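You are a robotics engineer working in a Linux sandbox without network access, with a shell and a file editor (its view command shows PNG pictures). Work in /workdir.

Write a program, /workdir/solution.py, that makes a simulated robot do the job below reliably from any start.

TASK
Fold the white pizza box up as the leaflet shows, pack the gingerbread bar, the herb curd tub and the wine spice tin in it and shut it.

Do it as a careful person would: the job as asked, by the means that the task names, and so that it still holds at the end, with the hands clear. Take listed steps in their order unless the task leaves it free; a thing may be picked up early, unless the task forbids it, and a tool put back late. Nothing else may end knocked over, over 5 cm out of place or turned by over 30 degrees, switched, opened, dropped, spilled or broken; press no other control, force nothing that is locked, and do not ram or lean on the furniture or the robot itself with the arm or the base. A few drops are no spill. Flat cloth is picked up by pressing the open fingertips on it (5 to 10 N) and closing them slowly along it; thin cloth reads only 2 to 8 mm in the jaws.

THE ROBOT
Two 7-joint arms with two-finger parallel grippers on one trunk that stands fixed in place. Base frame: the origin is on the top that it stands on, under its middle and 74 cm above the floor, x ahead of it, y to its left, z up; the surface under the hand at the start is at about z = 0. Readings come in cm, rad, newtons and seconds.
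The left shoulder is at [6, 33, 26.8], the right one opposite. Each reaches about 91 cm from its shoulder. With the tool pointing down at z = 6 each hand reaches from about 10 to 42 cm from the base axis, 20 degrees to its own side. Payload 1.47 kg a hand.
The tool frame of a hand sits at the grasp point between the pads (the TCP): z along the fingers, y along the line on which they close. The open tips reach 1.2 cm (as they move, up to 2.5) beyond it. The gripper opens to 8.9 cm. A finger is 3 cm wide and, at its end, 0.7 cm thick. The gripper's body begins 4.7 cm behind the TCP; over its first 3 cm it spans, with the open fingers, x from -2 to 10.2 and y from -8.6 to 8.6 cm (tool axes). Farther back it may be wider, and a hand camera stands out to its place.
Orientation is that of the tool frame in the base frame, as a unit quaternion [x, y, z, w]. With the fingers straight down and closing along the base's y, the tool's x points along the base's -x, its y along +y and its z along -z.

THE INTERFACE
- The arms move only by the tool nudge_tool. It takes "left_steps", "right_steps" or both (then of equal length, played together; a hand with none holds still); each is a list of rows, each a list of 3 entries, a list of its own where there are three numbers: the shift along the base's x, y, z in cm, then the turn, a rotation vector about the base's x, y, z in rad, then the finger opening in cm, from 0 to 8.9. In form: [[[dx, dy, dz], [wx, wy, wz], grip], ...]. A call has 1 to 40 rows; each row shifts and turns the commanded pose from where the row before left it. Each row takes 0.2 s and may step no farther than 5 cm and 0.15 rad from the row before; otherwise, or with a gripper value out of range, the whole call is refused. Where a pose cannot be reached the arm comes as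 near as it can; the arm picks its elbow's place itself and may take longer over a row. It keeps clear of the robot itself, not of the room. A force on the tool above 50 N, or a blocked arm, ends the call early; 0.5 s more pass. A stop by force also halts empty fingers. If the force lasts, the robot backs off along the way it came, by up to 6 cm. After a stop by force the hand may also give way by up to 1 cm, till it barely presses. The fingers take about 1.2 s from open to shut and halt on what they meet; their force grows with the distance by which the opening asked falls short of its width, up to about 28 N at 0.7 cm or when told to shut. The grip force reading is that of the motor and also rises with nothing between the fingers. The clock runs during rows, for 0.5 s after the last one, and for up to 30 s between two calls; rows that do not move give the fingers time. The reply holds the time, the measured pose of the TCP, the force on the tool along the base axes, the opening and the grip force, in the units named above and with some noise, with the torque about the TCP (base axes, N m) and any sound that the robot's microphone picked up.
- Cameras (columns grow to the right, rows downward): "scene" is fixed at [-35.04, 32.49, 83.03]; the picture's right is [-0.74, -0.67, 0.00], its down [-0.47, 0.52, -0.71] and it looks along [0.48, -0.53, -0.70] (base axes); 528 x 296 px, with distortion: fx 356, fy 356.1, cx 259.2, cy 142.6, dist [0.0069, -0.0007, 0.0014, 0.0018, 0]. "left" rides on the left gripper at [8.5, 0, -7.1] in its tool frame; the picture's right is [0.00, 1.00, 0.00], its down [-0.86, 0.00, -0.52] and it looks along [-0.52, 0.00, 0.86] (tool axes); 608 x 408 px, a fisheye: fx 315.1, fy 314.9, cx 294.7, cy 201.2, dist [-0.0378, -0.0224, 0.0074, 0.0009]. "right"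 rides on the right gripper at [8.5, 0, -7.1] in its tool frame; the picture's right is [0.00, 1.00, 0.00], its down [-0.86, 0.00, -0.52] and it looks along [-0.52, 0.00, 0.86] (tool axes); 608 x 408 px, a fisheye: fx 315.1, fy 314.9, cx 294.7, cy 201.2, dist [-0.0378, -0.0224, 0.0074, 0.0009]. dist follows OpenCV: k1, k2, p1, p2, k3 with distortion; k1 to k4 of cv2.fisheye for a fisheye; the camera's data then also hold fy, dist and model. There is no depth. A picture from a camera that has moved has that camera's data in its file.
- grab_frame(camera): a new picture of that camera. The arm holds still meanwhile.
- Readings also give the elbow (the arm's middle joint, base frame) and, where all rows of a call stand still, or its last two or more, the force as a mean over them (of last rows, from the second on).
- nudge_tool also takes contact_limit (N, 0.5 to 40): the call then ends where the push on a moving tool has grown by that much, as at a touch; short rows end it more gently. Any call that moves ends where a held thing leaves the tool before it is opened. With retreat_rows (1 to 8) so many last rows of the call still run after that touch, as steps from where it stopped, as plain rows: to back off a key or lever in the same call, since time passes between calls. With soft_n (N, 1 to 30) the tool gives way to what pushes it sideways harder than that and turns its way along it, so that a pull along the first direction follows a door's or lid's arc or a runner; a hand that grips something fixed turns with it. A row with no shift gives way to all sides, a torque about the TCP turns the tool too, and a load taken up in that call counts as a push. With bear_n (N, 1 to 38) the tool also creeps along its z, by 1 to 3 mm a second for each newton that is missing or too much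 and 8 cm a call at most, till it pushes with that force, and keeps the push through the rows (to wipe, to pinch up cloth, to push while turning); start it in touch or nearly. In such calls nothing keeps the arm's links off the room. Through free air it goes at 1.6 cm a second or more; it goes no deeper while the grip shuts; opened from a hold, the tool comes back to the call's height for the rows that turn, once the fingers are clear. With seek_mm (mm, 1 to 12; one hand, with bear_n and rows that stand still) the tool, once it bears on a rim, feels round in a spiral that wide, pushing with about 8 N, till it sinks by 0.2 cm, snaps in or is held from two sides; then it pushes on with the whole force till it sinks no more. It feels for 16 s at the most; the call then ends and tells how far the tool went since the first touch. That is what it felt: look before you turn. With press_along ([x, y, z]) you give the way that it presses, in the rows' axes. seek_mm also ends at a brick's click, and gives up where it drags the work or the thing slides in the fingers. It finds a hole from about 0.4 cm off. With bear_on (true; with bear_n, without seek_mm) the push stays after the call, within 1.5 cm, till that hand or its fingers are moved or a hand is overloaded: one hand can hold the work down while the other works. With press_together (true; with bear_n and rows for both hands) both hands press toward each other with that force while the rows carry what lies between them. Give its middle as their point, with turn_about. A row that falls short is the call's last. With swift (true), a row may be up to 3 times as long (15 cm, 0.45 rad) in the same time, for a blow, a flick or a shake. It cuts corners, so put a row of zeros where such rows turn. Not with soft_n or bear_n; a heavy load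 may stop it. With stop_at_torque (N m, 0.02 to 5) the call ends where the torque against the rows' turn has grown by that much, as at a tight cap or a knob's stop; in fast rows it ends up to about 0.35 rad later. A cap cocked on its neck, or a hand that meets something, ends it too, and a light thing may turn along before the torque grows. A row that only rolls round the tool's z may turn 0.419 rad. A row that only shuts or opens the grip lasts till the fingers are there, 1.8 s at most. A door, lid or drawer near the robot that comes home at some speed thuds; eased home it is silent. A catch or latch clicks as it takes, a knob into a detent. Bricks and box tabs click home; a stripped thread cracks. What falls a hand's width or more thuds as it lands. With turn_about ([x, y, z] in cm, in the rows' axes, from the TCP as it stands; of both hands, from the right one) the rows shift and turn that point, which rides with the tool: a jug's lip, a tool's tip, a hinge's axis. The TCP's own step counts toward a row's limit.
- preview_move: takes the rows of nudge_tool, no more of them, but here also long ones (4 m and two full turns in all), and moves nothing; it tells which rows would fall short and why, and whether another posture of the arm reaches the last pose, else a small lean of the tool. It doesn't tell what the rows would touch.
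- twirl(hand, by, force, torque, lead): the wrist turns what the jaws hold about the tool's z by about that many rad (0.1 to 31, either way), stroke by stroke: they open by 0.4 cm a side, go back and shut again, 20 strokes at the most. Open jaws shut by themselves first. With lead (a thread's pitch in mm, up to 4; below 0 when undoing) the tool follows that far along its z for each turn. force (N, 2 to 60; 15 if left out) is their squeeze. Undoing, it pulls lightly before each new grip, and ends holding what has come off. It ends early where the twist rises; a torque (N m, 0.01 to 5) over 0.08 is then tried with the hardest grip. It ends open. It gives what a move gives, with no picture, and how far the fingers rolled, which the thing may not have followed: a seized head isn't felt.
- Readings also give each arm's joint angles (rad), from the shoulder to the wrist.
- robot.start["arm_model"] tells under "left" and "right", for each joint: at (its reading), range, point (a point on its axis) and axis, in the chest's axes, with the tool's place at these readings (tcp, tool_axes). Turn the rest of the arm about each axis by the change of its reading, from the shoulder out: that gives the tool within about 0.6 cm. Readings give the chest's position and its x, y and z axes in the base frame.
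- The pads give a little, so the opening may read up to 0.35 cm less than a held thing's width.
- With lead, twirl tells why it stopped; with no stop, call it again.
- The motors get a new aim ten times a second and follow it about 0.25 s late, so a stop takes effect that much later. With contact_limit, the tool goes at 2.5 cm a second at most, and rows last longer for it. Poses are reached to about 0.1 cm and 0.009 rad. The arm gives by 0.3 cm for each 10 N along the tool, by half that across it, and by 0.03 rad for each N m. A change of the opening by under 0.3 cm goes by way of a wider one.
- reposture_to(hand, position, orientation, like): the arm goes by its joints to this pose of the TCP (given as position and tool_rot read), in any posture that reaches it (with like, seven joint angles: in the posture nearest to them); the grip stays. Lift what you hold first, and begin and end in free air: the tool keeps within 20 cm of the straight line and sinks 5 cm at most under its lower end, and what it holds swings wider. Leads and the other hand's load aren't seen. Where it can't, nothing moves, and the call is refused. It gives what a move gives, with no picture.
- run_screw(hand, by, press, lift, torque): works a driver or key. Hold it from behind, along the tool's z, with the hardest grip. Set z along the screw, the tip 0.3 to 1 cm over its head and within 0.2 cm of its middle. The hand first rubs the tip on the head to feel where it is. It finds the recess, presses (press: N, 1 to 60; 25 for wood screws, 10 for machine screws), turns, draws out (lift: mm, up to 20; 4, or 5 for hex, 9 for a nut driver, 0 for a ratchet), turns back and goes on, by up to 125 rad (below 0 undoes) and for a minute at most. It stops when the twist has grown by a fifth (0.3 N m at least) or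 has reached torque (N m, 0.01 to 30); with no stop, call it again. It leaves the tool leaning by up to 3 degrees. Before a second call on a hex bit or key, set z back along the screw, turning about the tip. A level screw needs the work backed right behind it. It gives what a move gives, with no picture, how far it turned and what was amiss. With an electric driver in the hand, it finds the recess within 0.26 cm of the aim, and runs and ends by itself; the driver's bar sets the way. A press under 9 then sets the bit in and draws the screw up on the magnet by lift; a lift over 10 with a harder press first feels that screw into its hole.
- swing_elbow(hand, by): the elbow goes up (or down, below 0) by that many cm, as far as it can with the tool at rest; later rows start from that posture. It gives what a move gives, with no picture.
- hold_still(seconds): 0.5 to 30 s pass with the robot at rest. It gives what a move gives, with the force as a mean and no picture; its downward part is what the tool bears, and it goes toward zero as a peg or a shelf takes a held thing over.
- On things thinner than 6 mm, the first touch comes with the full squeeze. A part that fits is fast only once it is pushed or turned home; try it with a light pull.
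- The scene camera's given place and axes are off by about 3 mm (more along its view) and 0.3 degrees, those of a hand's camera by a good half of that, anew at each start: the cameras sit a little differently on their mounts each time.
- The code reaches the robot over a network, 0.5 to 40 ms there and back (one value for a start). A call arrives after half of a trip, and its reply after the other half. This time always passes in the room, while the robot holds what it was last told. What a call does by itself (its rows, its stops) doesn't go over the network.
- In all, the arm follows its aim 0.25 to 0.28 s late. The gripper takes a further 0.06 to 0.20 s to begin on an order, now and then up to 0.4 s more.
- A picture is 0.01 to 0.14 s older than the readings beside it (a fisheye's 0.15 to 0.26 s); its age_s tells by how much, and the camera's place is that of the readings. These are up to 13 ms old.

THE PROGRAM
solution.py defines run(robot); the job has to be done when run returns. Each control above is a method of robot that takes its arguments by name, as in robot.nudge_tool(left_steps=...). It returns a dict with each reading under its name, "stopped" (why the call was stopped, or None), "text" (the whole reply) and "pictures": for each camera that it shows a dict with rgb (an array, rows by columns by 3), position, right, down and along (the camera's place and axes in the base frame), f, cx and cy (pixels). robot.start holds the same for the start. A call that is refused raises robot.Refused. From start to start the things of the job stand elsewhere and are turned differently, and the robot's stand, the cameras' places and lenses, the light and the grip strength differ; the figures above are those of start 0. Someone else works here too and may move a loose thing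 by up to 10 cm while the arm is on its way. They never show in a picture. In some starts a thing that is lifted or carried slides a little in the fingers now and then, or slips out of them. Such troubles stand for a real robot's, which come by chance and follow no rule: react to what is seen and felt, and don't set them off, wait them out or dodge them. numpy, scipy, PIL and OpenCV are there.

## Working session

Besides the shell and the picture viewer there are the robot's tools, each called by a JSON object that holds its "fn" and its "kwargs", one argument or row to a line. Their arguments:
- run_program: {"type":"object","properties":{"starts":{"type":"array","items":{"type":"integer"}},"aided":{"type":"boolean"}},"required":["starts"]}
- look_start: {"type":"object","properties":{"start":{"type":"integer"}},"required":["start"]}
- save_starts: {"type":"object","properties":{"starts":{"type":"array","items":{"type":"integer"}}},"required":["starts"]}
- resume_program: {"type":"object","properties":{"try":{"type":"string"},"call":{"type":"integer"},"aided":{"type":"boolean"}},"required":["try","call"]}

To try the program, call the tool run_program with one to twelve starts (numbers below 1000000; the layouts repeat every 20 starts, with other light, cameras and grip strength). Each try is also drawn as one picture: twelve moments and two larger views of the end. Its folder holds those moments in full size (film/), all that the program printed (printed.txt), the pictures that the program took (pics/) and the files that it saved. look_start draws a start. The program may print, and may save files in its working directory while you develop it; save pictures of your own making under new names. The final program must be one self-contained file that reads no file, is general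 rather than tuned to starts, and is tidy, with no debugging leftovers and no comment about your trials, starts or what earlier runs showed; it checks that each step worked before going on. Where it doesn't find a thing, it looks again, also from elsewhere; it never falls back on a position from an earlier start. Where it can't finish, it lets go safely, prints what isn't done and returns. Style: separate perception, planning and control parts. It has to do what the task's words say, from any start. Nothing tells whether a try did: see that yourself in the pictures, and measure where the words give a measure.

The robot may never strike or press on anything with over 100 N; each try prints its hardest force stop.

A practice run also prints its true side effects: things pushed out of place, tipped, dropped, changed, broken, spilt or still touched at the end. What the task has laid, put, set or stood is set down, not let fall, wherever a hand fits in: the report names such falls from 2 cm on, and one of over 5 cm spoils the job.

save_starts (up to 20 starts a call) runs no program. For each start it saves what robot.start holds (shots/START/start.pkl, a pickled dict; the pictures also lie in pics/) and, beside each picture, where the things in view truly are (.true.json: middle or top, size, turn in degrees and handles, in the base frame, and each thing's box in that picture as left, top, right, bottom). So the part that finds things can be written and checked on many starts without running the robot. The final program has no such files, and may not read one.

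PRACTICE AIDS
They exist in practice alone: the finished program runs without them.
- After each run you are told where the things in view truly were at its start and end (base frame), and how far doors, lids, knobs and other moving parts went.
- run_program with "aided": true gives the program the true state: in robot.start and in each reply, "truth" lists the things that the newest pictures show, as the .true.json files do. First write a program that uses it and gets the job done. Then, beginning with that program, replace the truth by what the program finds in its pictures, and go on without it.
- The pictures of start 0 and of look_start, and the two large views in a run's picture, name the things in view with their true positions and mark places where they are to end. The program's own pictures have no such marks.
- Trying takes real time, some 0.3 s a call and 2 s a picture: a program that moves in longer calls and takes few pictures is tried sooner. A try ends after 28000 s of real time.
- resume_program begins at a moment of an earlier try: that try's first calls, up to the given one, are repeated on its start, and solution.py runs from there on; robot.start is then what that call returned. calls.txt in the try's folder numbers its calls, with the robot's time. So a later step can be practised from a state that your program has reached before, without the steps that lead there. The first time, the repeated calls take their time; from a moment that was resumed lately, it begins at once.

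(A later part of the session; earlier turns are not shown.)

```bash
cd /workdir; ls; wc -l src/*; cat dev/f.sh; . dev/f.sh; f 062_start13 552 640 200
```

```text
dev
pics
runs
shots
solution.py
src
start0
tmp
   135 src/00_geometry.py
   136 src/10_robot_model.py
   278 src/20_world_model.py
   308 src/30_perception.py
   502 src/40_motions.py
   454 src/50_planner.py
   478 src/60_control.py
   235 src/70_job.py
  2526 total
f () 
{ 
    awk -v a=$2 -v b=$3 '/^#/{n=substr($1,2)+0} n>=a&&n<=b' runs/$1/all.txt | grep -v ' hol ' | sed 's/ stops so far.*//; s/ nud / /' | cut -c1-${4:-175}
}
#553 1011 rep L(-5.06 18.85 41.05) w0.03 F(1 -0 0) q[ 0.5  0.1  0.1  1.3  0.5  1.8 -0.9] d(0.1 -0.1 1)  
#554 1014 rep R(-8.12 -0.03 8.18) w0.00 F(0 0 -0) q[ 1.1 -0.2  0.   2.6  0.   0.7 -2. ] d(0.1 -0.1 1)  
#555 1015 R(-8.12 -0.02 8.15) w3.48 F(0 0 -1) d(0.1 -0.1 1) FW=89 WT=83 IW=96 BW=32 Ld=16 LS=90 LW=64 LBE=84 RS=89 RW=64 RBE=84 
#560 1020 R(-8.05 0.07 2.24) w3.48 F(0 0 -1) d(0.1 -0.1 1) FW=89 WT=83 IW=96 BW=32 Ld=16 LS=90 LW=64 LBE=84 RS=89 RW=64 RBE=84 
#561 1021 R(-8.02 0.07 2.21) w0.35 F(-0 0 0) d(0.1 -0.1 -0) FW=89 WT=83 IW=96 BW=32 Ld=15 LS=90 LW=64 LBE=84 RS=89 RW=64 RBE=84 
#562 1027 R(-16.17 9.81 2.23) w0.26 F(2 -0 6) d(-16.3 1.7 -89) FW=89 WT=83 IW=96 BW=32 Ld=15 LS=90 LW=64 LBE=84 RS=89 RBE=84 
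#563 1028 R(-8.06 -0.06 2.10) w2.98 F(1 0 0) d(0.1 -0.3 0) FW=89 WT=83 IW=96 BW=32 Ld=15 LS=90 LW=64 LBE=84 RS=89 RBE=84 
#564 1029 R(-8.07 -0.11 9.09) w2.98 F(0 0 -0) d(0.1 -0.3 0) FW=89 WT=83 IW=96 BW=32 Ld=15 LS=90 LW=64 LBE=84 RS=89 RBE=84 
#565 1031 L(-17.05 11.13 49.25) w0.03 F(0 -0 -0) d(0.1 -0.3 0) FW=89 WT=83 IW=96 BW=32 Ld=15 LS=90 LW=64 LBE=84 RS=89 RBE=84 
#566 1034 rep L(-1.34 -5.09 41.63) w0.03 F(1 0 -1) q[ 0.4 -0.7  0.   2.1  0.4  1.8 -2.7] d(0.1 -0.3 0)  
#567 1038 rep R(0.03 18.44 37.69) w2.98 F(1 1 -0) q[ 0.7 -0.8  0.   2.3  0.2  1.5  2.3] d(0.1 -0.3 0)  
#568 1039 R(0.02 18.45 37.74) w0.00 F(1 0 0) d(0.1 -0.3 0) FW=89 WT=83 IW=96 BW=32 Ld=15 F=58 LW=64 LBE=84 RW=64 RBE=84 
>>>   saw [ 21.8   8.2 179.8]
#573 1047 rep R(4.29 17.99 26.78) w0.00 F(1 0 1) q[ 1.2 -0.8 -0.   2.5 -0.1  1.4 -1.9] d(-0.1 -0.1 0)  
#574 1048 R(12.17 18.08 16.93) w0.00 F(-0 1 1) d(-0.1 -0.1 0) WT=83 IW=96 BW=32 Ld=15 F=58 LS=90 LW=64 LBE=84 RS=89 RW=64 RBE=84 
#575 1050 rep L(-12.27 18.03 16.59) w0.03 F(-0 0 -0) q[ 0.9  0.3 -0.   1.8  0.2  1.2 -2.3] d(-0.1 -0.1 0)  
#580 1054 L(-12.29 17.95 11.67) w0.03 F(0 0 -0) R(12.27 18.07 11.72) w0.00 F(0 -0 1) d(-0.1 -0.1 0) BW=32 Ld=15 F=58 LS=90 LW=64 LFE=90 LBE=84 RS=89 RW=64 RBE=84 
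#581 1057 L(-8.75 18.00 11.75) w0.03 F(-4 -0 -1) R(8.64 18.04 11.74) w0.00 F(4 0 0) d(-0.1 -0.1 0) BW=31 Ld=15 F=58 LS=90 LW=104 LFE=90 LBE=84 RS=89 RW=104 RBE=83 
#582 1059 L(-8.64 9.93 14.78) w0.03 F(-3 -0 0) R(8.60 9.91 14.58) w0.00 F(2 1 1) d(-0.1 -0.3 0) BW=55 Ld=25 F=58 LS=90 LW=105 LBE=87 RS=89 RW=102 RFE=90 RBE=87 
#583 1061 L(-8.61 3.03 13.51) w0.03 F(-3 -1 0) R(8.55 2.90 13.38) w0.00 F(3 0 0) d(0.0 -0.3 0) WT=83 BW=76 Ld=32 F=58 LS=90 LW=102 LBE=89 RS=89 RW=102 RFE=90 RBE=88 
#584 1063 L(-8.62 -1.66 10.47) w0.03 F(-2 -1 -1) R(8.62 -1.87 10.59) w0.00 F(2 -1 3) d(0.0 -0.3 0) WT=83 Ld=52 F=58 LS=90 LW=96 LFE=90 LBE=89 RS=89 RW=99 RFE=90 RBE=88 
#585 1065 L(-8.67 -3.54 8.62) w0.03 F(2 -7 14) R(8.52 -4.01 8.80) w0.00 F(-1 -3 10) d(-0.1 -0.2 0) FW=90 WT=83 IW=96 Ld=59 F=58 LS=91 LW=96 LFE=90 RS=91 RW=97 RFE=90 
#586 1067 L(-11.38 -3.61 8.19) w0.03 F(1 -3 6) R(11.23 -3.56 8.01) w0.00 F(-0 -0 -0) d(-0.3 0.3 0) FW=90 WT=83 IW=96 Ld=59 F=58 LS=92 LW=90 LFE=90 RS=92 RW=94 RFE=90 
#587 1068 L(-11.34 -3.56 14.78) w0.03 F(-1 -1 -1) R(11.21 -3.57 15.19) w0.00 F(-0 -0 -0) d(-0.6 0.2 -1) FW=89 WT=83 IW=96 Ld=58 F=58 LS=91 LW=89 LFE=90 RS=91 RW=88 RFE=90 
#588 1071 rep L(0.17 -20.77 32.25) w0.03 F(-0 0 -0) q[-0.8 -0.9 -0.   2.5  0.6  2.1 -2.3] d(-0.6 0.2 -1)  
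#589 1073 rep R(-3.37 20.53 32.40) w0.00 F(0 0 -0) q[ 0.  -1.  -0.   2.7  0.8  1.5 -1.5] d(-0.6 0.2 -1)  
>>>   saw [ 22.3   8.2 178.5] BW=77(80) Ld=62(58) F=54(58)
>>> NOT felt right
>>> == tuck in the flap t1074
#594 1080 rep L(0.05 -11.04 13.75) w0.03 F(-0 0 -0) q[ 0.3 -0.6  0.   2.8  0.3  1.3  0.2] d(-0.1 0.2 0)  
#595 1083 rep R(0.04 9.05 12.12) w0.00 F(-1 -0 -1) q[ 0.9 -0.3  0.   2.6  0.4  0.8  0.7] d(-0.1 0.2 0)  
#600 1089 R(-0.14 4.83 7.16) w0.00 F(-0 0 4) d(-0.1 0.2 0) FW=89 WT=83 BW=89 Ld=68 F=58 LS=91 LW=89 LBE=90 RS=91 RW=88 RBE=90 
#601 1091 L(-0.01 -9.85 10.36) w0.03 F(-1 -0 -0) R(-0.14 4.83 7.15) w0.00 F(1 0 4) d(-0.1 0.2 0) FW=89 WT=83 IW=96 BW=89 Ld=68 F=58 LS=91 LW=89 LBE=90 RW=88 RBE=90 
#602 1095 L(0.13 -6.42 7.93) w0.03 F(2 -10 0) R(-0.14 5.16 7.12) w0.00 F(-1 8 6) d(-0.0 0.6 2) FW=89 WT=83 IW=96 BW=85 Ld=74 F=123 LS=91 LW=89 LBE=89 RW=88 RBE=89 
#603 1096 L(0.11 -6.83 6.35) w0.03 F(1 -8 0) R(-0.18 4.85 6.69) w0.00 F(-0 6 9) d(-0.1 0.8 2) FW=89 WT=83 IW=96 BW=86 Ld=79 F=117 LS=91 LW=89 LBE=89 RW=88 RBE=89 
#604 1098 L(0.04 -7.00 5.64) w0.03 F(2 -3 6) R(-0.17 4.75 6.45) w0.00 F(-0 8 13) d(-0.1 0.8 2) FW=89 WT=83 IW=96 BW=86 Ld=81 F=115 LS=91 LW=89 LBE=89 RW=88 RBE=89 
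#605 1100 L(-0.12 -11.81 12.55) w0.03 F(0 -0 0) d(-0.3 -1.9 2) FW=89 WT=83 BW=86 Ld=80 F=88 LS=91 LW=89 LBE=89 RS=90 RW=88 RBE=89 
#606 1102 R(-0.05 5.55 12.76) w0.00 F(1 0 -0) d(-0.3 -1.9 2) FW=89 WT=83 IW=96 BW=86 Ld=80 F=88 LS=91 LW=89 LBE=89 RW=88 RBE=89 
#607 1106 rep L(0.63 -21.13 32.28) w0.03 F(-0 -1 1) q[-0.8 -0.9 -0.1  2.5  0.6  2.  -2.3] d(-0.3 -1.9 2)  
#608 1109 rep R(-0.22 11.76 37.08) w0.00 F(-0 0 0) q[ 1.  -0.6 -0.   2.1  0.1  1.4  2.6] d(-0.3 -1.9 2)  
>>>   saw [ 22.5  10.2 180.5] moved [0.2 2.  2. ] BW=84(86) Ld=83(80) F=89(88)
>>> == press the lid shut t1110
#613 1116 rep L(0.07 -1.09 12.30) w0.03 F(-1 0 -0) q[ 1.  -0.4  0.   2.7 -0.1  1.1 -2.1] d(-0.1 0.1 0)  
#618 1121 L(-0.19 -1.92 7.68) w0.03 F(7 -5 32) d(-0.1 0.1 0) FW=89 WT=90 IW=89 BW=86 Ld=81 F=88 LS=91 RS=90 RW=88 RFE=90 RBE=89 
#619 1123 L(-0.18 -1.09 12.26) w0.03 F(-0 0 0) d(-0.1 0.1 0) FW=89 WT=90 IW=89 BW=86 Ld=80 F=88 LS=91 RS=90 RW=88 RFE=90 RBE=89 
#620 1126 rep L(-0.22 -21.36 32.24) w0.03 F(1 0 -0) q[-0.8 -0.8 -0.1  2.5  0.5  2.  -2.3] d(-0.1 0.1 0)  
#621 1127 R(0.13 11.91 37.00) w0.00 F(-0 0 -0) d(-0.1 0.1 0) FW=89 WT=90 IW=89 BW=86 Ld=80 F=88 LS=91 RS=90 RW=88 RFE=90 RBE=89 
>>>   saw [ 22.5  10.1 180.5] IW=99(89) BW=84(86) Ld=83(80)
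>>> NOT felt right
>>> == press the lid shut t1128
#626 1130 rep R(0.19 18.87 38.57) w0.00 F(-0 0 0) q[ 0.7 -0.8  0.   2.3  0.3  1.5  2.3] d(-0.1 0.0 0)  
#627 1133 rep L(0.00 -1.08 12.26) w0.03 F(-0 1 -0) q[ 1.  -0.4  0.   2.7 -0.1  1.1 -2. ] d(-0.1 0.0 0)  
#632 1138 L(-0.01 -1.96 7.67) w0.03 F(6 -1 24) d(-0.1 0.0 0) FW=89 WT=90 IW=89 BW=86 Ld=81 F=88 LS=91 RS=90 RW=88 RFE=90 RBE=89 
#633 1139 L(-0.05 -1.11 12.39) w0.03 F(-0 -0 0) d(-0.1 0.0 0) FW=89 WT=90 IW=89 BW=86 Ld=80 F=88 LS=91 RS=90 RW=88 RFE=90 RBE=89 
#634 1142 rep L(-0.24 -21.29 32.30) w0.03 F(-1 1 -1) q[-0.8 -0.8 -0.1  2.5  0.5  2.  -2.3] d(-0.1 0.0 0)  
#635 1143 rep R(0.02 11.88 36.99) w0.00 F(1 -0 1) q[ 1.  -0.5  0.   2.1  0.1  1.4  2.6] d(-0.1 0.0 0)  
>>>   saw [ 22.5  10.2 180.5] IW=99(89) BW=84(86) Ld=83(80)
>>> NOT felt right
>>> == press the lid shut t1144
#640 1147 rep R(0.05 18.77 38.58) w0.00 F(-0 -1 0) q[ 0.7 -0.8  0.   2.3  0.3  1.5  2.3] d(-0.1 0.1 0)  
```

```bash
cd /workdir; cat src/20_world_model.py; grep -n "def " src/40_motions.py src/60_control.py src/70_job.py src/50_planner.py
```

```text
# ======================================================================================
# Models: the box, the goods and the room
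# ======================================================================================

CARD = 0.3
WALL = 4.85
LID = 16.25
SIDE_X = 8.1
EAR_Y = 8.35
END_Y = 8.65
WING_X = 7.75

FRONT = ("front wall", "wall top", "inner wall")
LID_CHAIN = ("back wall", "lid", "flap")

Panel = namedtuple("Panel", "parent hinge outward outlines")


def side_of(sx):
    return "left side" if sx < 0 else "right side"


def ear_of(sx, sy):
    return f"{'left' if sx < 0 else 'right'} {'front' if sy < 0 else 'back'} ear"


def wing_of(sx):
    return "left wing" if sx < 0 else "right wing"


def blank():
    """The panels of the flat blank, parents first, each made of convex outlines."""
    def strip(y0, half0, y1, half1):
        return [(-half0, y0), (half0, y0), (half1, y1), (-half1, y1)]

    def mirrored(outline, sx, sy=1):
        return [(sx * x, sy * y) for x, y in outline]

    side = [(SIDE_X, -EAR_Y), (12.95, -EAR_Y), (12.95, EAR_Y), (SIDE_X, EAR_Y)]
    ears = {sy: [(8.4, EAR_Y), (12.8, EAR_Y), (12.8, end - 2), (11.8, end), (8.4, end)]
            for sy, end in ((-1, 14.4), (1, 13.8))}
    tab = [(2.6, -18.8), (6.2, -18.8), (5.9, -19.1), (2.9, -19.1)]
    wing = [(WING_X, 13.9), (9.6, 15), (10.9, 16.7), (11.7, 18.8), (11.7, 27.7), (WING_X, 29.05)]
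    panels = {
        "base": Panel(None, 0 * Y, Y, [strip(-END_Y, 8.15, END_Y, 8.15)]),
        "front wall": Panel("base", -END_Y * Y, -Y, [strip(-END_Y, 8.3, -13.5, 8.3)]),
        "wall top": Panel("front wall", -13.5 * Y, -Y, [strip(-13.5, 8.3, -14.2, 7.8)]),
        "inner wall": Panel("wall top", -14.2 * Y, -Y,
                            [strip(-14.2, 7.8, -18.8, 7.5), tab, mirrored(tab, -1)]),
        "back wall": Panel("base", END_Y * Y, Y, [strip(END_Y, 8.2, 13.5, 8.2)]),
        "lid": Panel("back wall", 13.5 * Y, Y, [strip(13.5, WING_X, 29.75, WING_X)]),
        "flap": Panel("lid", 29.75 * Y, Y, [strip(29.75, 7.25, 33.8, 6.05)])}
    for sx in SIGNS:
        panels[side_of(sx)] = Panel("base", sx * SIDE_X * X, sx * X, [mirrored(side, sx)])
        panels[wing_of(sx)] = Panel("lid", sx * WING_X * X, sx * X, [mirrored(wing, sx)])
        for sy in SIGNS:
            panels[ear_of(sx, sy)] = Panel(side_of(sx), sy * EAR_Y * Y, sy * Y, [mirrored(ears[sy], sx, sy)])
    return panels


PANELS = blank()
SLABS = [(name, np.array([(x, y, z) for x, y in outline for z in (0, CARD)]))
         for name, panel in PANELS.items() for outline in panel.outlines]


def edge_pieces(panel):
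    """Both ends of pieces of about 1 cm along the edges of a panel, but for its own hinge."""
    ring, pieces = np.array([(x, y, CARD / 2) for x, y in panel.outlines[0]]), []
    for a, b in zip(ring, np.roll(ring, -1, 0)):
        if panel.parent is None or np.abs((np.array([a, b]) - panel.hinge) @ panel.outward).max() > 0.1:
            marks = np.linspace(a, b, round(length(b - a)) + 1)
            pieces += zip(marks, marks[1:])
    return np.swapaxes(pieces, 0, 1)


EDGES = {name: edge_pieces(panel) for name, panel in PANELS.items()}
BOUNDS = np.array([(np.min(panel.outlines[0], 0), np.max(panel.outlines[0], 0)) for panel in PANELS.values()])
FOLD_AXES = {name: np.cross(panel.outward, Z) for name, panel in PANELS.items()}


class Box(namedtuple("Box", "place angles")):
    """Where the box is (x, y, yaw), and how far each panel is folded against its parent."""

    @property
    def frame(self):
        return on_table(self.place)

    @property
    def corners(self):
        """Some points that span the box, in the base frame."""
        return np.concatenate([solid[::4] for solid in self.solids()])

    @property
    def stance(self):
        return tuple(self.angles[name] for name in LID_CHAIN)

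    @property
    def ajar(self):
        return 180 - sum(self.stance[:2])

    def to_base(self, place):
        return self.place + spin(Z, self.place[2]) @ place

    def from_base(self, place):
        return (place - self.place) @ spin(Z, self.place[2])

    def height_of(self, name):
        """How high the underside of a panel reaches."""
        corners = np.concatenate([corners[::2] for each, corners in SLABS if each == name])
        return apply(self.panel_frames()[name], corners)[:, 2].max()

    def folded(self, angles):
        return Box(self.place, {**self.angles, **angles})

    def panel_frames(self):
        """For each panel, the pose that takes it from the flat blank into the box frame."""
        frames = {None: np.eye(4)}
        for name, panel in PANELS.items():
            frames[name] = frames[panel.parent]
            if self.angles[name]:
                frames[name] = frames[name] @ turn_about(panel.hinge + CARD / 2 * Z,
                                                         FOLD_AXES[name], self.angles[name])
        return frames

    def solids(self):
        """The corners of each convex piece of card, in the base frame."""
        frame, frames = self.frame, self.panel_frames()
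        return [apply(frame @ frames[name], corners) for name, corners in SLABS]

    def outline(self):
        """Points along the edges of all panels, in the box frame."""
        frames, points = self.panel_frames(), []
        for name, corners in SLABS:
            ring = apply(frames[name], corners[::2])
            for a, b in zip(ring, np.roll(ring, -1, 0)):
                points += stages(a, b, int(length(b - a) / 4) + 1)
        return np.unique(np.round(points, 1), axis=0)

    def edges_from(self, eye):
        """The ends of the pieces of all edges in the base frame, and whether an eye sees each."""
        frames = self.frame @ np.array([frame for name, frame in self.panel_frames().items() if name])
        ends = np.concatenate([apply(frame, EDGES[name]) for name, frame in zip(PANELS, frames)], 1)
        local = apply(np.linalg.inv(frames), np.vstack([eye, ends.mean(0)])) - CARD / 2 * Z
        eyes, points = local[:, :1], local[:, 1:]
        share = points[..., 2:] / (points - eyes + 1e-9)[..., 2:]
        crossing = (points + share * (eyes - points))[..., :2]
        hidden = (share > 0.008) & (share < 1) & (crossing > BOUNDS[:, :1] + 0.1) & (crossing < BOUNDS[:, 1:] - 0.1)
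        return ends, ~hidden.all(-1).any(0)

    def gap(self, points, ignored=()):
        """The distance of points in the box frame from the nearest panel that is off the table."""
        frames, gaps = self.panel_frames(), [np.full(points.shape[:-1], 99.0)]
        for name, corners in SLABS:
            if name not in ignored and apply(frames[name], corners)[:, 2].max() > 1:
                local = apply(np.linalg.inv(frames[name]), points)
                gaps.append(length(local - np.clip(local, corners.min(0), corners.max(0))))
        return np.min(gaps, 0)


Good = namedtuple("Good", "name length width height grasp_height berth")

BAR = Good("gingerbread bar", 10.0, 4.5, 2.0, 0.5, (0, 4.7, 0))
TUB = Good("herb curd tub", 5.5, 5.5, 2.5, 0.8, (3.3, -2.3, 0))
TIN = Good("wine spice tin", 5.3, 5.3, 2.2, 0.7, (-3.3, -2.3, 0))
GOODS = (BAR, TUB, TIN)


def good_balls(good, place):
    """Centres and radii of balls that cover a good at a place."""
    ends = np.linspace(-1, 1, 3)[:, None] * (good.length - good.width) / 2
    return apply(on_table(place), ends * X + good.height / 2 * Z), np.full(3, good.width / 2 + 0.2)


def good_rim(good):
    """Points round the underside of a good, in its own frame."""
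    if good is BAR:
        return grid(np.linspace(-0.5, 0.5, 5) * good.length, (-good.width / 2, good.width / 2), [0])
    return np.array([heading(angle) for angle in range(0, 360, 45)]) * good.width / 2


def cylinder_gap(points, centre, radius, top):
    out = np.hypot(points[..., 0] - centre[0], points[..., 1] - centre[1]) - radius
    return np.hypot(np.maximum(out, 0), np.maximum(points[..., 2] - top, 0)) + np.minimum(
        np.maximum(out, points[..., 2] - top), 0)


class Room:
    """The table with the walls behind it and to its right, the leaflet and the robot's stand."""

    LEAFLET_HALF_WIDTH = 21.0
    LEAFLET_PROFILE = ((3.85, 26.5), (-9.65, 0), (9.65, 0))

    def __init__(self, shoulders):
        self.shoulders = shoulders
        self.table = None
        self.leaflet = None

    def on_top(self, points, margin=0.0):
        low, high = self.table
        return ((points[..., :2] > low + margin) & (points[..., :2] < high - margin)).all(-1)

    @classmethod
    def leaflet_sheets(cls, place):
        """The corners of the leaflet's printed face and of the foot that it stands on."""
        edges = [[(s * cls.LEAFLET_HALF_WIDTH, y, z) for s in SIGNS] for y, z in cls.LEAFLET_PROFILE]
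        return [apply(on_table(place), np.array(a + b)) for a, b in zip(edges, edges[1:])]

    def leaflet_gap(self, points):
        """The distance from the leaflet; until that is found, from wherever it may stand."""
        (ridge, top), (front, _), (rear, _) = self.LEAFLET_PROFILE
        above = points[..., 2] - top
        if self.leaflet is None:
            return np.maximum(above, self.table[1][0] / 3 - points[..., 0])
        local = apply(np.linalg.inv(on_table(self.leaflet)), points)
        face = (local - front * Y) @ unit(vec(0, -top, ridge - front))
        across = np.maximum(np.maximum(face, above), local[..., 1] - rear)
        beside = np.abs(local[..., 0]) - self.LEAFLET_HALF_WIDTH
        return np.where((across > 0) & (beside > 0), np.hypot(across, beside),
                        np.maximum(across, beside))

    def wall_gap(self, points):
        low, high = self.table
        return np.minimum(high[0] - points[..., 0], points[..., 1] - low[1])

    @staticmethod
    def mast_gap(points):
        bracket = length(points - np.clip(points, (-13, -2.3, 7), (5.6, 2.3, 11.5)))
        return np.minimum(bracket, np.minimum(cylinder_gap(points, (0, 0), 4.8, 7),
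                                              cylinder_gap(points, (0, 0), 2.2, 150)))

    def pedestal_gap(self, points):
        return np.minimum(*(cylinder_gap(points, shoulder, 6.5, shoulder[2] + 5)
                            for shoulder in self.shoulders))

    def stand_balls(self):
        """Centres and radii of balls that cover the mast and the pedestals of the arms."""
        balls = [(0, 0, z, 5.8) for z in (1, 5)] + [(x, 0, 9.5, 3.6) for x in range(-12, 4, 3)]
        balls += [(0, 0, z, 2.8) for z in range(12, 90, 3)]
        balls += [(x, y, z, 7.4) for x, y, _ in self.shoulders for z in range(0, 32, 5)]
        return np.array(balls)[:, :3], np.array(balls)[:, 3]


class World:
    """All that is known of the things.

    The places of loose goods are in the base frame, and those of packed goods in the box frame.
    """

    def __init__(self, room):
        self.room = room
        self.box = None
        self.loose = {}
        self.packed = {}

    def goods(self, but=None):
        return [(good, place) for good, place in self.loose.items() if good is not but]

    @contextmanager
    def supposing(self, place):
        box, self.box = self.box, Box(place, self.box.angles)
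        try:
            yield
        finally:
            self.box = box

    def unpacked(self):
        return [good for good in GOODS if good not in self.packed]

    def clutter(self):
        """The solids that hide the table or the box in pictures, or could be taken for the box."""
        solids = self.room.leaflet_sheets(self.room.leaflet)
        packed = [(good, self.box.to_base(place)) for good, place in self.packed.items()]
        for good, place in self.goods() + packed:
            rim = 1.1 * good_rim(good)
            solids.append(apply(on_table(place), np.vstack([rim, rim + (good.height + CARD) * Z])))
        return solids
src/40_motions.py:17:def slope(angle):
src/40_motions.py:22:def lid_point(back, lid, along, inward=0.0):
src/40_motions.py:28:def finger_corner(point, rotation, toward):
src/40_motions.py:36:    def __init__(self, x, y, camera, lean=0 * Z, cost=0.0):
src/40_motions.py:47:    def __init__(self, hinge, outward, camera):
src/40_motions.py:51:    def at(self, out, up, grip):
src/40_motions.py:62:    def __init__(self, hinge, outward, camera, reach, grip, push, arc, touches):
src/40_motions.py:69:    def lift(self, out, up):
src/40_motions.py:73:    def leave(self):
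src/40_motions.py:77:def side_peel(sx, y, camera):
src/40_motions.py:82:def front_peel(x, camera):
src/40_motions.py:90:    def __init__(self, sx, y, camera, now):
src/40_motions.py:101:    def face(self, angle):
src/40_motions.py:110:    def __init__(self, sx, sy, camera):
src/40_motions.py:119:    def at(self, angle):
src/40_motions.py:131:    def __init__(self, sx, tilt):
src/40_motions.py:132:        def at(x, out, up, lean, edge, tilted=0):
src/40_motions.py:150:    def on_rim(x, height):
src/40_motions.py:154:def tilted(way, tilt):
src/40_motions.py:162:    def __init__(self, sx, y, camera):
src/40_motions.py:175:    def __init__(self, sx, camera):
src/40_motions.py:192:    def __init__(self, skew, camera, capture, stances, tilt=0):
src/40_motions.py:201:    def at(self, stance, slack=0.0):
src/40_motions.py:212:    def __init__(self, sx, sense, back, lid, now):
src/40_motions.py:223:    def at(self, angle):
src/40_motions.py:239:    def __init__(self, sx, back, lid, camera_out, lean):
src/40_motions.py:248:    def at(self, stance, out=7.15):
src/40_motions.py:254:def closing_lid_point(ajar, along, outward=0.0):
src/40_motions.py:264:    def __init__(self, camera, lean, ajar, along):
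src/40_motions.py:269:    def at(self, ajar, off=0.0):
src/40_motions.py:279:    def __init__(self, camera, lean):
src/40_motions.py:285:    def at(self, ajar, droop, off=0.0):
src/40_motions.py:291:def grasp_on(good, pitch):
src/40_motions.py:301:    def __init__(self, good, turn):
src/40_motions.py:320:def either_way(workers, helpers):
src/40_motions.py:325:def either_hand(motions):
src/40_motions.py:329:def holders(spots, leans=(0 * Z,)):
src/40_motions.py:333:def side_step(sx, box):
src/40_motions.py:352:def ear_step(sx, sy, box):
src/40_motions.py:360:def front_folds(*angles):
src/40_motions.py:364:def front_step(box):
src/40_motions.py:380:def lid_folds(*angles):
src/40_motions.py:384:def flap_grips(capture, stances, skews, tilt=0):
src/40_motions.py:389:def lid_holders(y=-3):
src/40_motions.py:393:def lid_step(box):
src/40_motions.py:409:def flap_step(box):
src/40_motions.py:417:def wing_step(sx, box):
src/40_motions.py:424:def berth_step(good):
src/40_motions.py:429:def lies_well(good, place, to_come):
src/40_motions.py:441:def tucked(box):
src/40_motions.py:445:def closing_step(box):
src/40_motions.py:461:def sliding_casts(box, turn):
src/40_motions.py:481:def fold_task(name, next_step, least):
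src/40_motions.py:495:def foreseen(box, tasks):
src/60_control.py:19:    def __init__(self, robot):
src/60_control.py:26:    def pose(self, hand):
src/60_control.py:30:    def joints(self, hand):
src/60_control.py:33:    def force(self, hand):
src/60_control.py:36:    def width(self, hand):
src/60_control.py:39:    def arm(self, hand):
src/60_control.py:42:    def rest(self):
src/60_control.py:46:    def picture(self, camera):
src/60_control.py:49:    def move(self, paths, step=3.0, settle=0, **options):
src/60_control.py:58:    def touch(self, hand, way, force):
src/60_control.py:63:    def reposture(self, hand, joints, goal):
src/60_control.py:76:    def _rows(self, paths, step, settle):
src/60_control.py:89:    def _play(self, rows, options):
src/60_control.py:106:    def _send(self, rows, **options):
src/60_control.py:124:    def _resync(self, hands):
src/60_control.py:135:    def __init__(self, hands, router):
src/60_control.py:138:    def balls(self, hand):
src/60_control.py:141:    def posture(self, hand, way):
src/60_control.py:144:    def routes(self, hand, goal, obstacles):
src/60_control.py:147:    def go(self, hand, goal, polite=True):
src/60_control.py:159:    def go_both(self, goals):
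src/60_control.py:161:        def cost(first):
src/60_control.py:171:    def make_way(self, hand, needed):
src/60_control.py:178:    def make_way_for(self, hand, ways):
src/60_control.py:181:    def viewpoint(self, hand, *sight):
src/60_control.py:184:    def overlook(self, points):
src/60_control.py:191:    def raise_hands(self):
src/60_control.py:196:    def _follow(self, hand, routes):
src/60_control.py:208:    def _straight(self, hand, goal):
src/60_control.py:216:    def let_go(self):
src/60_control.py:235:    def __init__(self, hands, world):
src/60_control.py:238:    def move(self, paths, step=3.0, settle=0, **options):
src/60_control.py:243:    def force(self, hand):
src/60_control.py:246:    def way(self, hand):
src/60_control.py:249:    def approach(self, hand, way):
src/60_control.py:252:    def withdraw(self, *roles):
src/60_control.py:255:    def hold(self, hand, press, force, brace=0 * Z):
src/60_control.py:271:    def pinch(self, hand, way, thickest):
src/60_control.py:277:    def unpinch(self, hand, opening):
src/60_control.py:280:    def slide(self, slide):
src/60_control.py:296:    def _drag(self, cast, frames):
src/60_control.py:301:    def peel(self, worker, helper):
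src/60_control.py:310:    def _seat(self, hand, peel):
src/60_control.py:334:    def fold_side(self, worker, helper):
src/60_control.py:347:    def fold_ear(self, worker, helper):
src/60_control.py:356:    def roll_front(self, worker, helper):
src/60_control.py:373:    def lift_lid(self, worker, helper):
src/60_control.py:388:    def raise_lid(self, worker, helper):
src/60_control.py:392:    def bend_lid(self, worker, helper, pull=0):
src/60_control.py:400:    def _bend(self, hand, grip, stances, pull, slack):
src/60_control.py:410:    def fold_wing(self, worker, helper):
src/60_control.py:422:    def lower_lid(self, *pegs):
src/60_control.py:434:    def tuck_flap(self, worker, helper):
src/60_control.py:449:    def press_lid(self, worker):
src/60_control.py:458:    def take(self, good, carry):
src/60_control.py:466:    def bring(self, good, carry):
src/70_job.py:12:    def __init__(self, hands, pilot, world):
src/70_job.py:15:    def views(self, pictures):
src/70_job.py:20:    def snap(self, cameras):
src/70_job.py:24:    def view_from_above(self, points):
src/70_job.py:28:    def survey(self):
src/70_job.py:47:    def inspect(self, outcomes=({},), doubts=()):
src/70_job.py:61:    def confirm_box(self):
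src/70_job.py:69:    def confirm_good(self, hand, good):
src/70_job.py:78:    def confirm_release(self, hand, good, point):
src/70_job.py:84:    def spot_goods(self, views):
src/70_job.py:91:    def search(self):
src/70_job.py:106:    def __init__(self, robot):
src/70_job.py:116:    def undone(self):
src/70_job.py:121:    def run(self):
src/70_job.py:129:    def achieve(self, task):
src/70_job.py:138:    def attempt(self, step, later):
src/70_job.py:150:    def recovering(self, step):
src/70_job.py:158:    def look(self, *expected):
src/70_job.py:162:    def stage(self, step, later, *toll):
src/70_job.py:182:    def hover(self, cast, places=None):
src/70_job.py:195:    def pack(self, good):
src/70_job.py:209:    def transfer(self, good, plan_carry):
src/70_job.py:228:def run(robot):
src/50_planner.py:10:def penalty(gap, wanted):
src/50_planner.py:15:def beyond(value, soft, hard):
src/50_planner.py:21:def ball_gap(first, second):
src/50_planner.py:29:def hidden(eye, points, balls):
src/50_planner.py:36:def merged(balls):
src/50_planner.py:42:def swept(ways):
src/50_planner.py:51:    def __init__(self, world, arms):
src/50_planner.py:55:    def strain(joints):
src/50_planner.py:61:    def in_room(self, hand, balls):
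src/50_planner.py:65:        def gap(distance, part=slice(None)):
src/50_planner.py:73:    def track(self, hand, ways, frames=np.eye(4)):
src/50_planner.py:78:    def run(self, hand, poses, grips):
src/50_planner.py:86:    def box_gap(self, balls):
src/50_planner.py:92:    def among_things(self, balls, but=None):
src/50_planner.py:97:    def within_box(self, motion, shapes):
src/50_planner.py:105:    def lying(self, shape, frames):
src/50_planner.py:118:    def intruders(self, balls):
src/50_planner.py:124:def crowding(balls):
src/50_planner.py:143:    def __init__(self, clearance):
src/50_planner.py:147:    def plan(self, step, later, may_slide, toll=lambda: 0):
src/50_planner.py:175:    def _effort(self, starts, goals):
src/50_planner.py:180:    def _rating(self, step, box):
src/50_planner.py:189:    def _ahead(self, later):
src/50_planner.py:199:    def _choose(self, places, costs, toll):
src/50_planner.py:214:    def failed(self, step):
src/50_planner.py:218:    def _setback(self, step, places):
src/50_planner.py:224:    def _rate(self, step, box, places):
src/50_planner.py:252:    def _handy(self, casts, shapes):
src/50_planner.py:262:    def _slide(self, goal):
src/50_planner.py:299:    def __init__(self, clearance):
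src/50_planner.py:302:    def _passing(self, hand, balls, obstacles=(), but=None):
src/50_planner.py:306:    def routes(self, hand, joints, start, goal, obstacles):
src/50_planner.py:333:    def _legs(self, hand, end, grip, obstacles):
src/50_planner.py:343:    def _swing(self, hand, grip, obstacles, first, last):
src/50_planner.py:354:    def viewpoint(self, hand, joints, points, obstacles, other_eye=None):
src/50_planner.py:371:    def picks(self, good):
src/50_planner.py:387:    def _room_at(self, good, spots, needed):
src/50_planner.py:396:    def parking_spots(self, good, needed):
src/50_planner.py:405:    def carry(self, good, picks, goals, floor):
src/50_planner.py:407:        def least(pick, goal):
src/50_planner.py:414:    def packing(self, good, picks):
src/50_planner.py:428:    def parking(self, good, picks, needed):
src/50_planner.py:432:    def _carry(self, good, pick, goal, floor):
```

```bash
cd /workdir; sed -n 1,60p src/40_motions.py; echo ......; sed -n 232,290p src/40_motions.py; echo ......; sed -n 438,502p src/40_motions.py; echo; sed -n 230,280p src/60_control.py;  sed -n 420,478p src/60_control.py
```

```text
# ======================================================================================
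# Planning: what one hand can do to the box, in the box frame
# ======================================================================================

class Motion:
    """Its keys are the ways that span it, from the one it hovers at to the one it leaves at.

    It may touch the panels in touches, and cost is what speaks against it at any place.
    """
    keys = ()
    touches = ()
    cost = 0.0


def slope(angle):
    """The direction that rises from Y by this angle."""
    return vec(0, cos(angle), sin(angle))


def lid_point(back, lid, along, inward=0.0):
    """A point so far along the lid from its hinge, and so far off its inner face."""
    return (vec(0, END_Y, CARD / 2) + WALL * slope(back) + along * slope(back + lid)
            + inward * slope(back + lid + 90))


def finger_corner(point, rotation, toward):
    """The way that puts on a point the wide edge of the closed fingers that faces a direction."""
    return tip_at(point, rotation, along=FINGER_THICKNESS * np.sign(rotation[:, 1] @ toward))


class Press(Motion):
    """Closed fingers that hold a flat panel down."""

    def __init__(self, x, y, camera, lean=0 * Z, cost=0.0):
        rotation = down(camera, lean)
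        lowest = PAD_HALF_WIDTH * abs(rotation[2, 0]) + FINGER_THICKNESS * abs(rotation[2, 1])
        self.contact = tip_at(vec(x, y, CARD + lowest), rotation)
        self.keys = [self.contact.backed(8), self.contact]
        self.cost = cost + length(lean) / 40


class PadStroke(Motion):
    """The pad of the outer finger at a panel's free edge, in the plane across a hinge."""

    def __init__(self, hinge, outward, camera):
        self.hinge, self.outward = hinge, outward
        self.rotation = down(camera, 6 * outward)

    def at(self, out, up, grip):
        along = np.sign(self.rotation[:, 1] @ self.outward) * grip / 2
        return tip_at(self.hinge + out * self.outward + up * Z, self.rotation, grip, along=along)


class Peel(PadStroke):
    """Pushes on the edge of a flat panel and lifts it by friction, which breaks its crease.

    The arc lists the angles that the edge goes through, with the slack that it is given there.
    """
......

    A stance is the angles of the back wall and the lid, and how far the hands pull ahead of
    them, which keeps the back wall upright so that the wings pass the back ears.
    """

    STANCES = ((55, 30, 0.4), (72, 42, 1.0), (86, 52, 1.6), (90, 62, 2.0), (90, 73, 2.2))

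    def __init__(self, sx, back, lid, camera_out, lean):
        self.sx, self.start = sx, (back, lid, 0)
        self.sense, self.cost = (1, abs(lean) / 60) if camera_out else (-1, 0.5 + abs(lean) / 60)
        self.rotation = spin(X, -lean) @ down(self.sense * sx * X, (5 if camera_out else 10) * sx * X)
        self.touches = ["lid", "flap", wing_of(sx), side_of(sx)]
        self.beside = self.at(self.start, 10.8)
        self.keys = [self.beside.shifted(5 * Z), self.beside, self.at(self.start), self.at(self.STANCES[1]),
                     self.at(self.STANCES[-1], 9.8), self.at(self.STANCES[-1], 9.8).shifted(7 * Z)]

    def at(self, stance, out=7.15):
        back, lid, pull = stance
        point = lid_point(back, lid, 10.5, 2.0) + self.sx * out * X - pull * Y
        return tip_at(point, self.rotation, across=-self.sense * PAD_HALF_WIDTH)


def closing_lid_point(ajar, along, outward=0.0):
    """A point along the lid, and off it, as it stands ajar by an angle on the upright back wall."""
    return vec(0, 8.85, 4.95) + along * slope(180 - ajar) + outward * slope(90 - ajar)


class LidFinger(Motion):
    """Closed fingers that press the lid down."""

    touches = [*LID_CHAIN, wing_of(-1), wing_of(1)]

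    def __init__(self, camera, lean, ajar, along):
        self.rotation = down(camera, 12 * Y + lean * X)
        self.ajar, self.along, self.cost = ajar, along, abs(lean) / 20
        self.keys = [self.at(ajar, 5), self.at(min(ajar, 10)), self.at(8, 7)]

    def at(self, ajar, off=0.0):
        lift = PAD_HALF_WIDTH * abs(self.rotation[2, 0]) * Z
        return finger_corner(closing_lid_point(ajar, self.along, off) + lift, self.rotation, -Y)


class FlapFinger(Motion):
    """Closed fingers that fold the flap under the lid and guide it behind the front wall."""

    touches = ["lid", "flap", *FRONT]

    def __init__(self, camera, lean):
        self.rotation = down(camera, -12 * Y + lean * X)
        self.cost = abs(lean) / 40
        self.keys = [self.at(22, 20, 4), self.at(22, 85), self.at(12, 88),
                     self.at(12, 88).shifted(7 * Z - 5 * Y)]

    def at(self, ajar, droop, off=0.0):
        point = (closing_lid_point(ajar, LID) + 2.9 * slope(180 + droop) + (0.15 + off) * slope(90 + droop)
                 + 1.1 * np.clip((droop - 45) / 40, 0, 1) * Y)
        return finger_corner(np.maximum(point, (-np.inf, -np.inf, 5.7)), self.rotation, Y)


......
SHUT = {**HALF_SHUT, **lid_folds(88, 92, 87)}


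def tucked(box):
    return box.ajar < 14 and box.angles["flap"] > 78


def closing_step(box):
    """The lid is lowered until its wings are inside, its flap is tucked in, and it is pressed."""
    if box.ajar > 45:
        pegs = [[WingPeg(sx, *box.stance[:2], camera_out, lean) for camera_out in (True, False)
                 for lean in (-25, -12, 0, 12, 25)] for sx in SIGNS]
        return Step("lower the lid with its wings inside", "lower_lid", either_way(*pegs),
                    [{}, lid_folds(72, 42), HALF_SHUT], [HALF_SHUT, lid_folds(50, 35), {}], lid_folds(8, 12, 12))
    if tucked(box):
        pressers = [LidFinger(camera, lean, box.ajar, 12) for camera in (X, -X) for lean in (-12, 0, 12)]
        return Step("press the lid shut", "press_lid", either_hand(pressers), [{}], [SHUT, {}], lid_folds(4, 6))
    guides = [FlapFinger(s * X, lean) for s in SIGNS for lean in (-20, -10, 0, 10, 20)]
    pressers = [LidFinger(s * X, lean, box.ajar, 5) for s in SIGNS for lean in (-12, 0, 12)]
    return Step("tuck in the flap", "tuck_flap", either_way(guides, pressers), [{}],
                [lid_folds(87, 83, 87), lid_folds(87, 75, 62), {}, lid_folds(45, 30)], lid_folds(4, 8, 8))


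def sliding_casts(box, turn):
    """The box is slid by a side that stands, or else by pressing on it; one hand can't turn it so."""
    standing = [sx for sx in SIGNS if abs(box.angles[side_of(sx)] - 90) < 15]
    if standing:
        return either_hand([SideGrip(sx, y, s * Y) for sx in standing for y in (0, -4, 4) for s in SIGNS])
    sides = [10.5 * sx for sx in SIGNS if box.angles[side_of(sx)] < 5]
    spots = [*itertools.product((-5, 5), (-16, -11, -4, 4, 11, 20)), *itertools.product(sides, (-11, -5, 0, 6))]
    presses = {spot: holders([spot]) for spot in spots}
    casts = [cast for a, b in itertools.combinations(spots, 2) if 11 <= abs(a[1] - b[1]) <= 24
             for cast in either_way(presses[a], presses[b])]
    if abs(turn) < 8:
        casts += either_hand([Press(x, y, camera, cost=2) for x in (-5, 0, 5) for y in (-4, 4)
                              for camera in (X, -X, Y, -Y)])
    return casts


class Task(namedtuple("Task", "name next_step done")):
    """A line of the leaflet: next_step(box) gives what is to do for it, until done(box)."""


def fold_task(name, next_step, least):
    return Task(f"folding the {name}", next_step, lambda box: box.angles[name] >= least)


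FOLDING = [*(fold_task(side_of(sx), partial(side_step, sx), 84) for sx in SIGNS),
           *(fold_task(ear_of(sx, sy), partial(ear_step, sx, sy), 65) for sy in SIGNS for sx in SIGNS),
           Task("rolling the front wall", front_step, lambda box: sum(map(box.angles.get, FRONT)) > 245),
           fold_task("back wall", lid_step, 27),
           fold_task("flap", flap_step, 42),
           *(fold_task(wing_of(sx), partial(wing_step, sx), 48) for sx in SIGNS)]
CLOSING = [Task("tucking the lid in", closing_step, tucked),
           Task("pressing the lid shut", closing_step, lambda box: box.ajar < 5)]


def foreseen(box, tasks):
    """The steps that these tasks will take if all goes well, each with the box as it finds it."""
    steps = []
    for task in tasks:
        while not task.done(box):
            steps.append((task.next_step(box), box))
            box = box.folded(steps[-1][0].outcomes[0])
    return steps

    """The actions on the box. Each begins and ends with the hands hovering at their motions.

    An action raises Trouble where it cannot go on, and tells whether the result felt right.
    """

    def __init__(self, hands, world):
        self.hands, self.world = hands, world

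    def move(self, paths, step=3.0, settle=0, **options):
        frame = self.world.box.frame
        self.hands.move({hand: [way.carried(frame) for way in path] for hand, path in paths.items()},
                        step, settle, **options)

    def force(self, hand):
        return self.hands.force(hand) @ self.world.box.frame[:3, :3]

    def way(self, hand):
        return self.hands.aim[hand].carried(np.linalg.inv(self.world.box.frame))

    def approach(self, hand, way):
        self.move({hand: [way]}, step=0.5, contact_limit=10)

    def withdraw(self, *roles):
        self.move({hand: [motion.keys[0].opened(self.hands.aim[hand].grip)] for hand, motion in roles}, step=1.5)

    def hold(self, hand, press, force, brace=0 * Z):
        """Presses the card down; braced, the fingers lean against a push that is to come."""
        self.approach(hand, press.contact.shifted(0.5 * Z))
        inward = apply(np.linalg.inv(self.world.box.frame), self.hands.arm(hand).shoulder[None])[0]
        deeper = 0.3 * unit((inward - press.contact.pose[:3, 3]) * (1, 1, 0)) - Z
        offset = force / 45 * deeper
        for _ in range(6):
            self.move({hand: [press.contact.shifted(offset)]}, step=0.15, settle=2)
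            felt = self.force(hand)
            slack = (felt + 5 * brace) @ brace * (felt[2] > force / 2)
            if felt[2] > 0.87 * force and abs(slack) < 3:
                return
            offset = offset + np.clip((force - felt[2]) / 35, 0, 0.5) * deeper + 0.8 * GIVE * slack * brace
        if felt[2] < 0.7 * force:
            raise Trouble("the holding hand finds nothing to press on")

    def pinch(self, hand, way, thickest):
        self.approach(hand, way.opened(self.hands.aim[hand].grip))
        self.move({hand: [way]})
        if not 0.12 < self.hands.width(hand) < thickest:
            raise Trouble("the fingers did not close on the card")

    def unpinch(self, hand, opening):
        self.move({hand: [self.way(hand).opened(opening)]})

    def slide(self, slide):
        return held

    def lower_lid(self, *pegs):
        self.move({hand: [peg.beside] for hand, peg in pegs}, step=0.5, contact_limit=10)
        self.move({hand: [peg.at(peg.start)] for hand, peg in pegs}, step=0.5, settle=2)
        stances = [pegs[0][1].start, *WingPeg.STANCES]
        for start, end in zip(stances, stances[1:]):
            self.move({hand: [peg.at(stance) for stance in stages(start, end, 5)] for hand, peg in pegs}, settle=2)
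            if blocked := max(self.force(hand)[2] for hand, _ in pegs) > 12:
                break
        self.move({hand: [peg.at(end, 9.8)] for hand, peg in pegs}, step=0.5, settle=2)
        self.move({hand: [peg.at(end, 9.8).shifted(7 * Z)] for hand, peg in pegs})
        return not blocked

    def tuck_flap(self, worker, helper):
        (hand, guide), (presser, lid) = worker, helper
        self.move({presser: [lid.at(lid.ajar, 1), lid.at(22)]}, step=0.4, settle=2)
        self.approach(hand, guide.at(22, 25, 0.6))
        self.move({hand: [guide.at(22, droop) for droop in range(35, 86, 10)]}, step=0.5, settle=2)
        for angles in ((20, 18, 16), (14, 12, 10)):
            self.move({presser: [lid.at(ajar) for ajar in angles],
                       hand: [guide.at(ajar, 88) for ajar in angles]}, settle=2)
            if blocked := self.force(presser)[2] > 15:
                break
        away = self.way(hand).shifted(-2.8 * Y)
        self.move({hand: [away, away.shifted(7 * Z - 2 * Y)]}, step=1)
        self.move({presser: lid.keys[-1:]}, step=1)
        return not blocked

    def press_lid(self, worker):
        hand, lid = worker
        for ajar in (8, 4, 1.5):
            self.move({hand: [lid.at(ajar, 0.1)]}, step=0.5, settle=2)
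            if blocked := self.force(hand)[2] > 12:
                break
        self.withdraw(worker)
        return not blocked

    def take(self, good, carry):
        """Grips a good that stands right under the open fingers."""
        hand = carry.pick.hand
        self.hands.move({hand: [carry.grasp.opened(self.hands.aim[hand].grip)]}, step=0.5, contact_limit=8)
        self.hands.move({hand: [carry.grasp.opened(0)]}, settle=2)
        if abs(self.hands.width(hand) - good.width) > 0.6:
            raise Trouble(f"the fingers did not close on the {good.name}")

    def bring(self, good, carry):
        """Carries the gripped good, sets it down by touch and lets go of it."""
        hand = self.hands.carrying = carry.pick.hand
        try:
            self.hands.move({hand: carry.path}, step=2)
            if self.hands.width(hand) < good.width - 0.8:
                raise Slipped(f"the {good.name} is no longer in the fingers")
            self.hands.touch(hand, carry.release.shifted(-0.3 * Z).opened(0), 3)
        finally:
            self.hands.carrying = None
        way = self.hands.aim[hand].opened(good.width + 0.8)
        self.hands.move({hand: [way]}, settle=2)
        self.hands.move({hand: [way.shifted(7 * Z)]}, step=1.5)
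```

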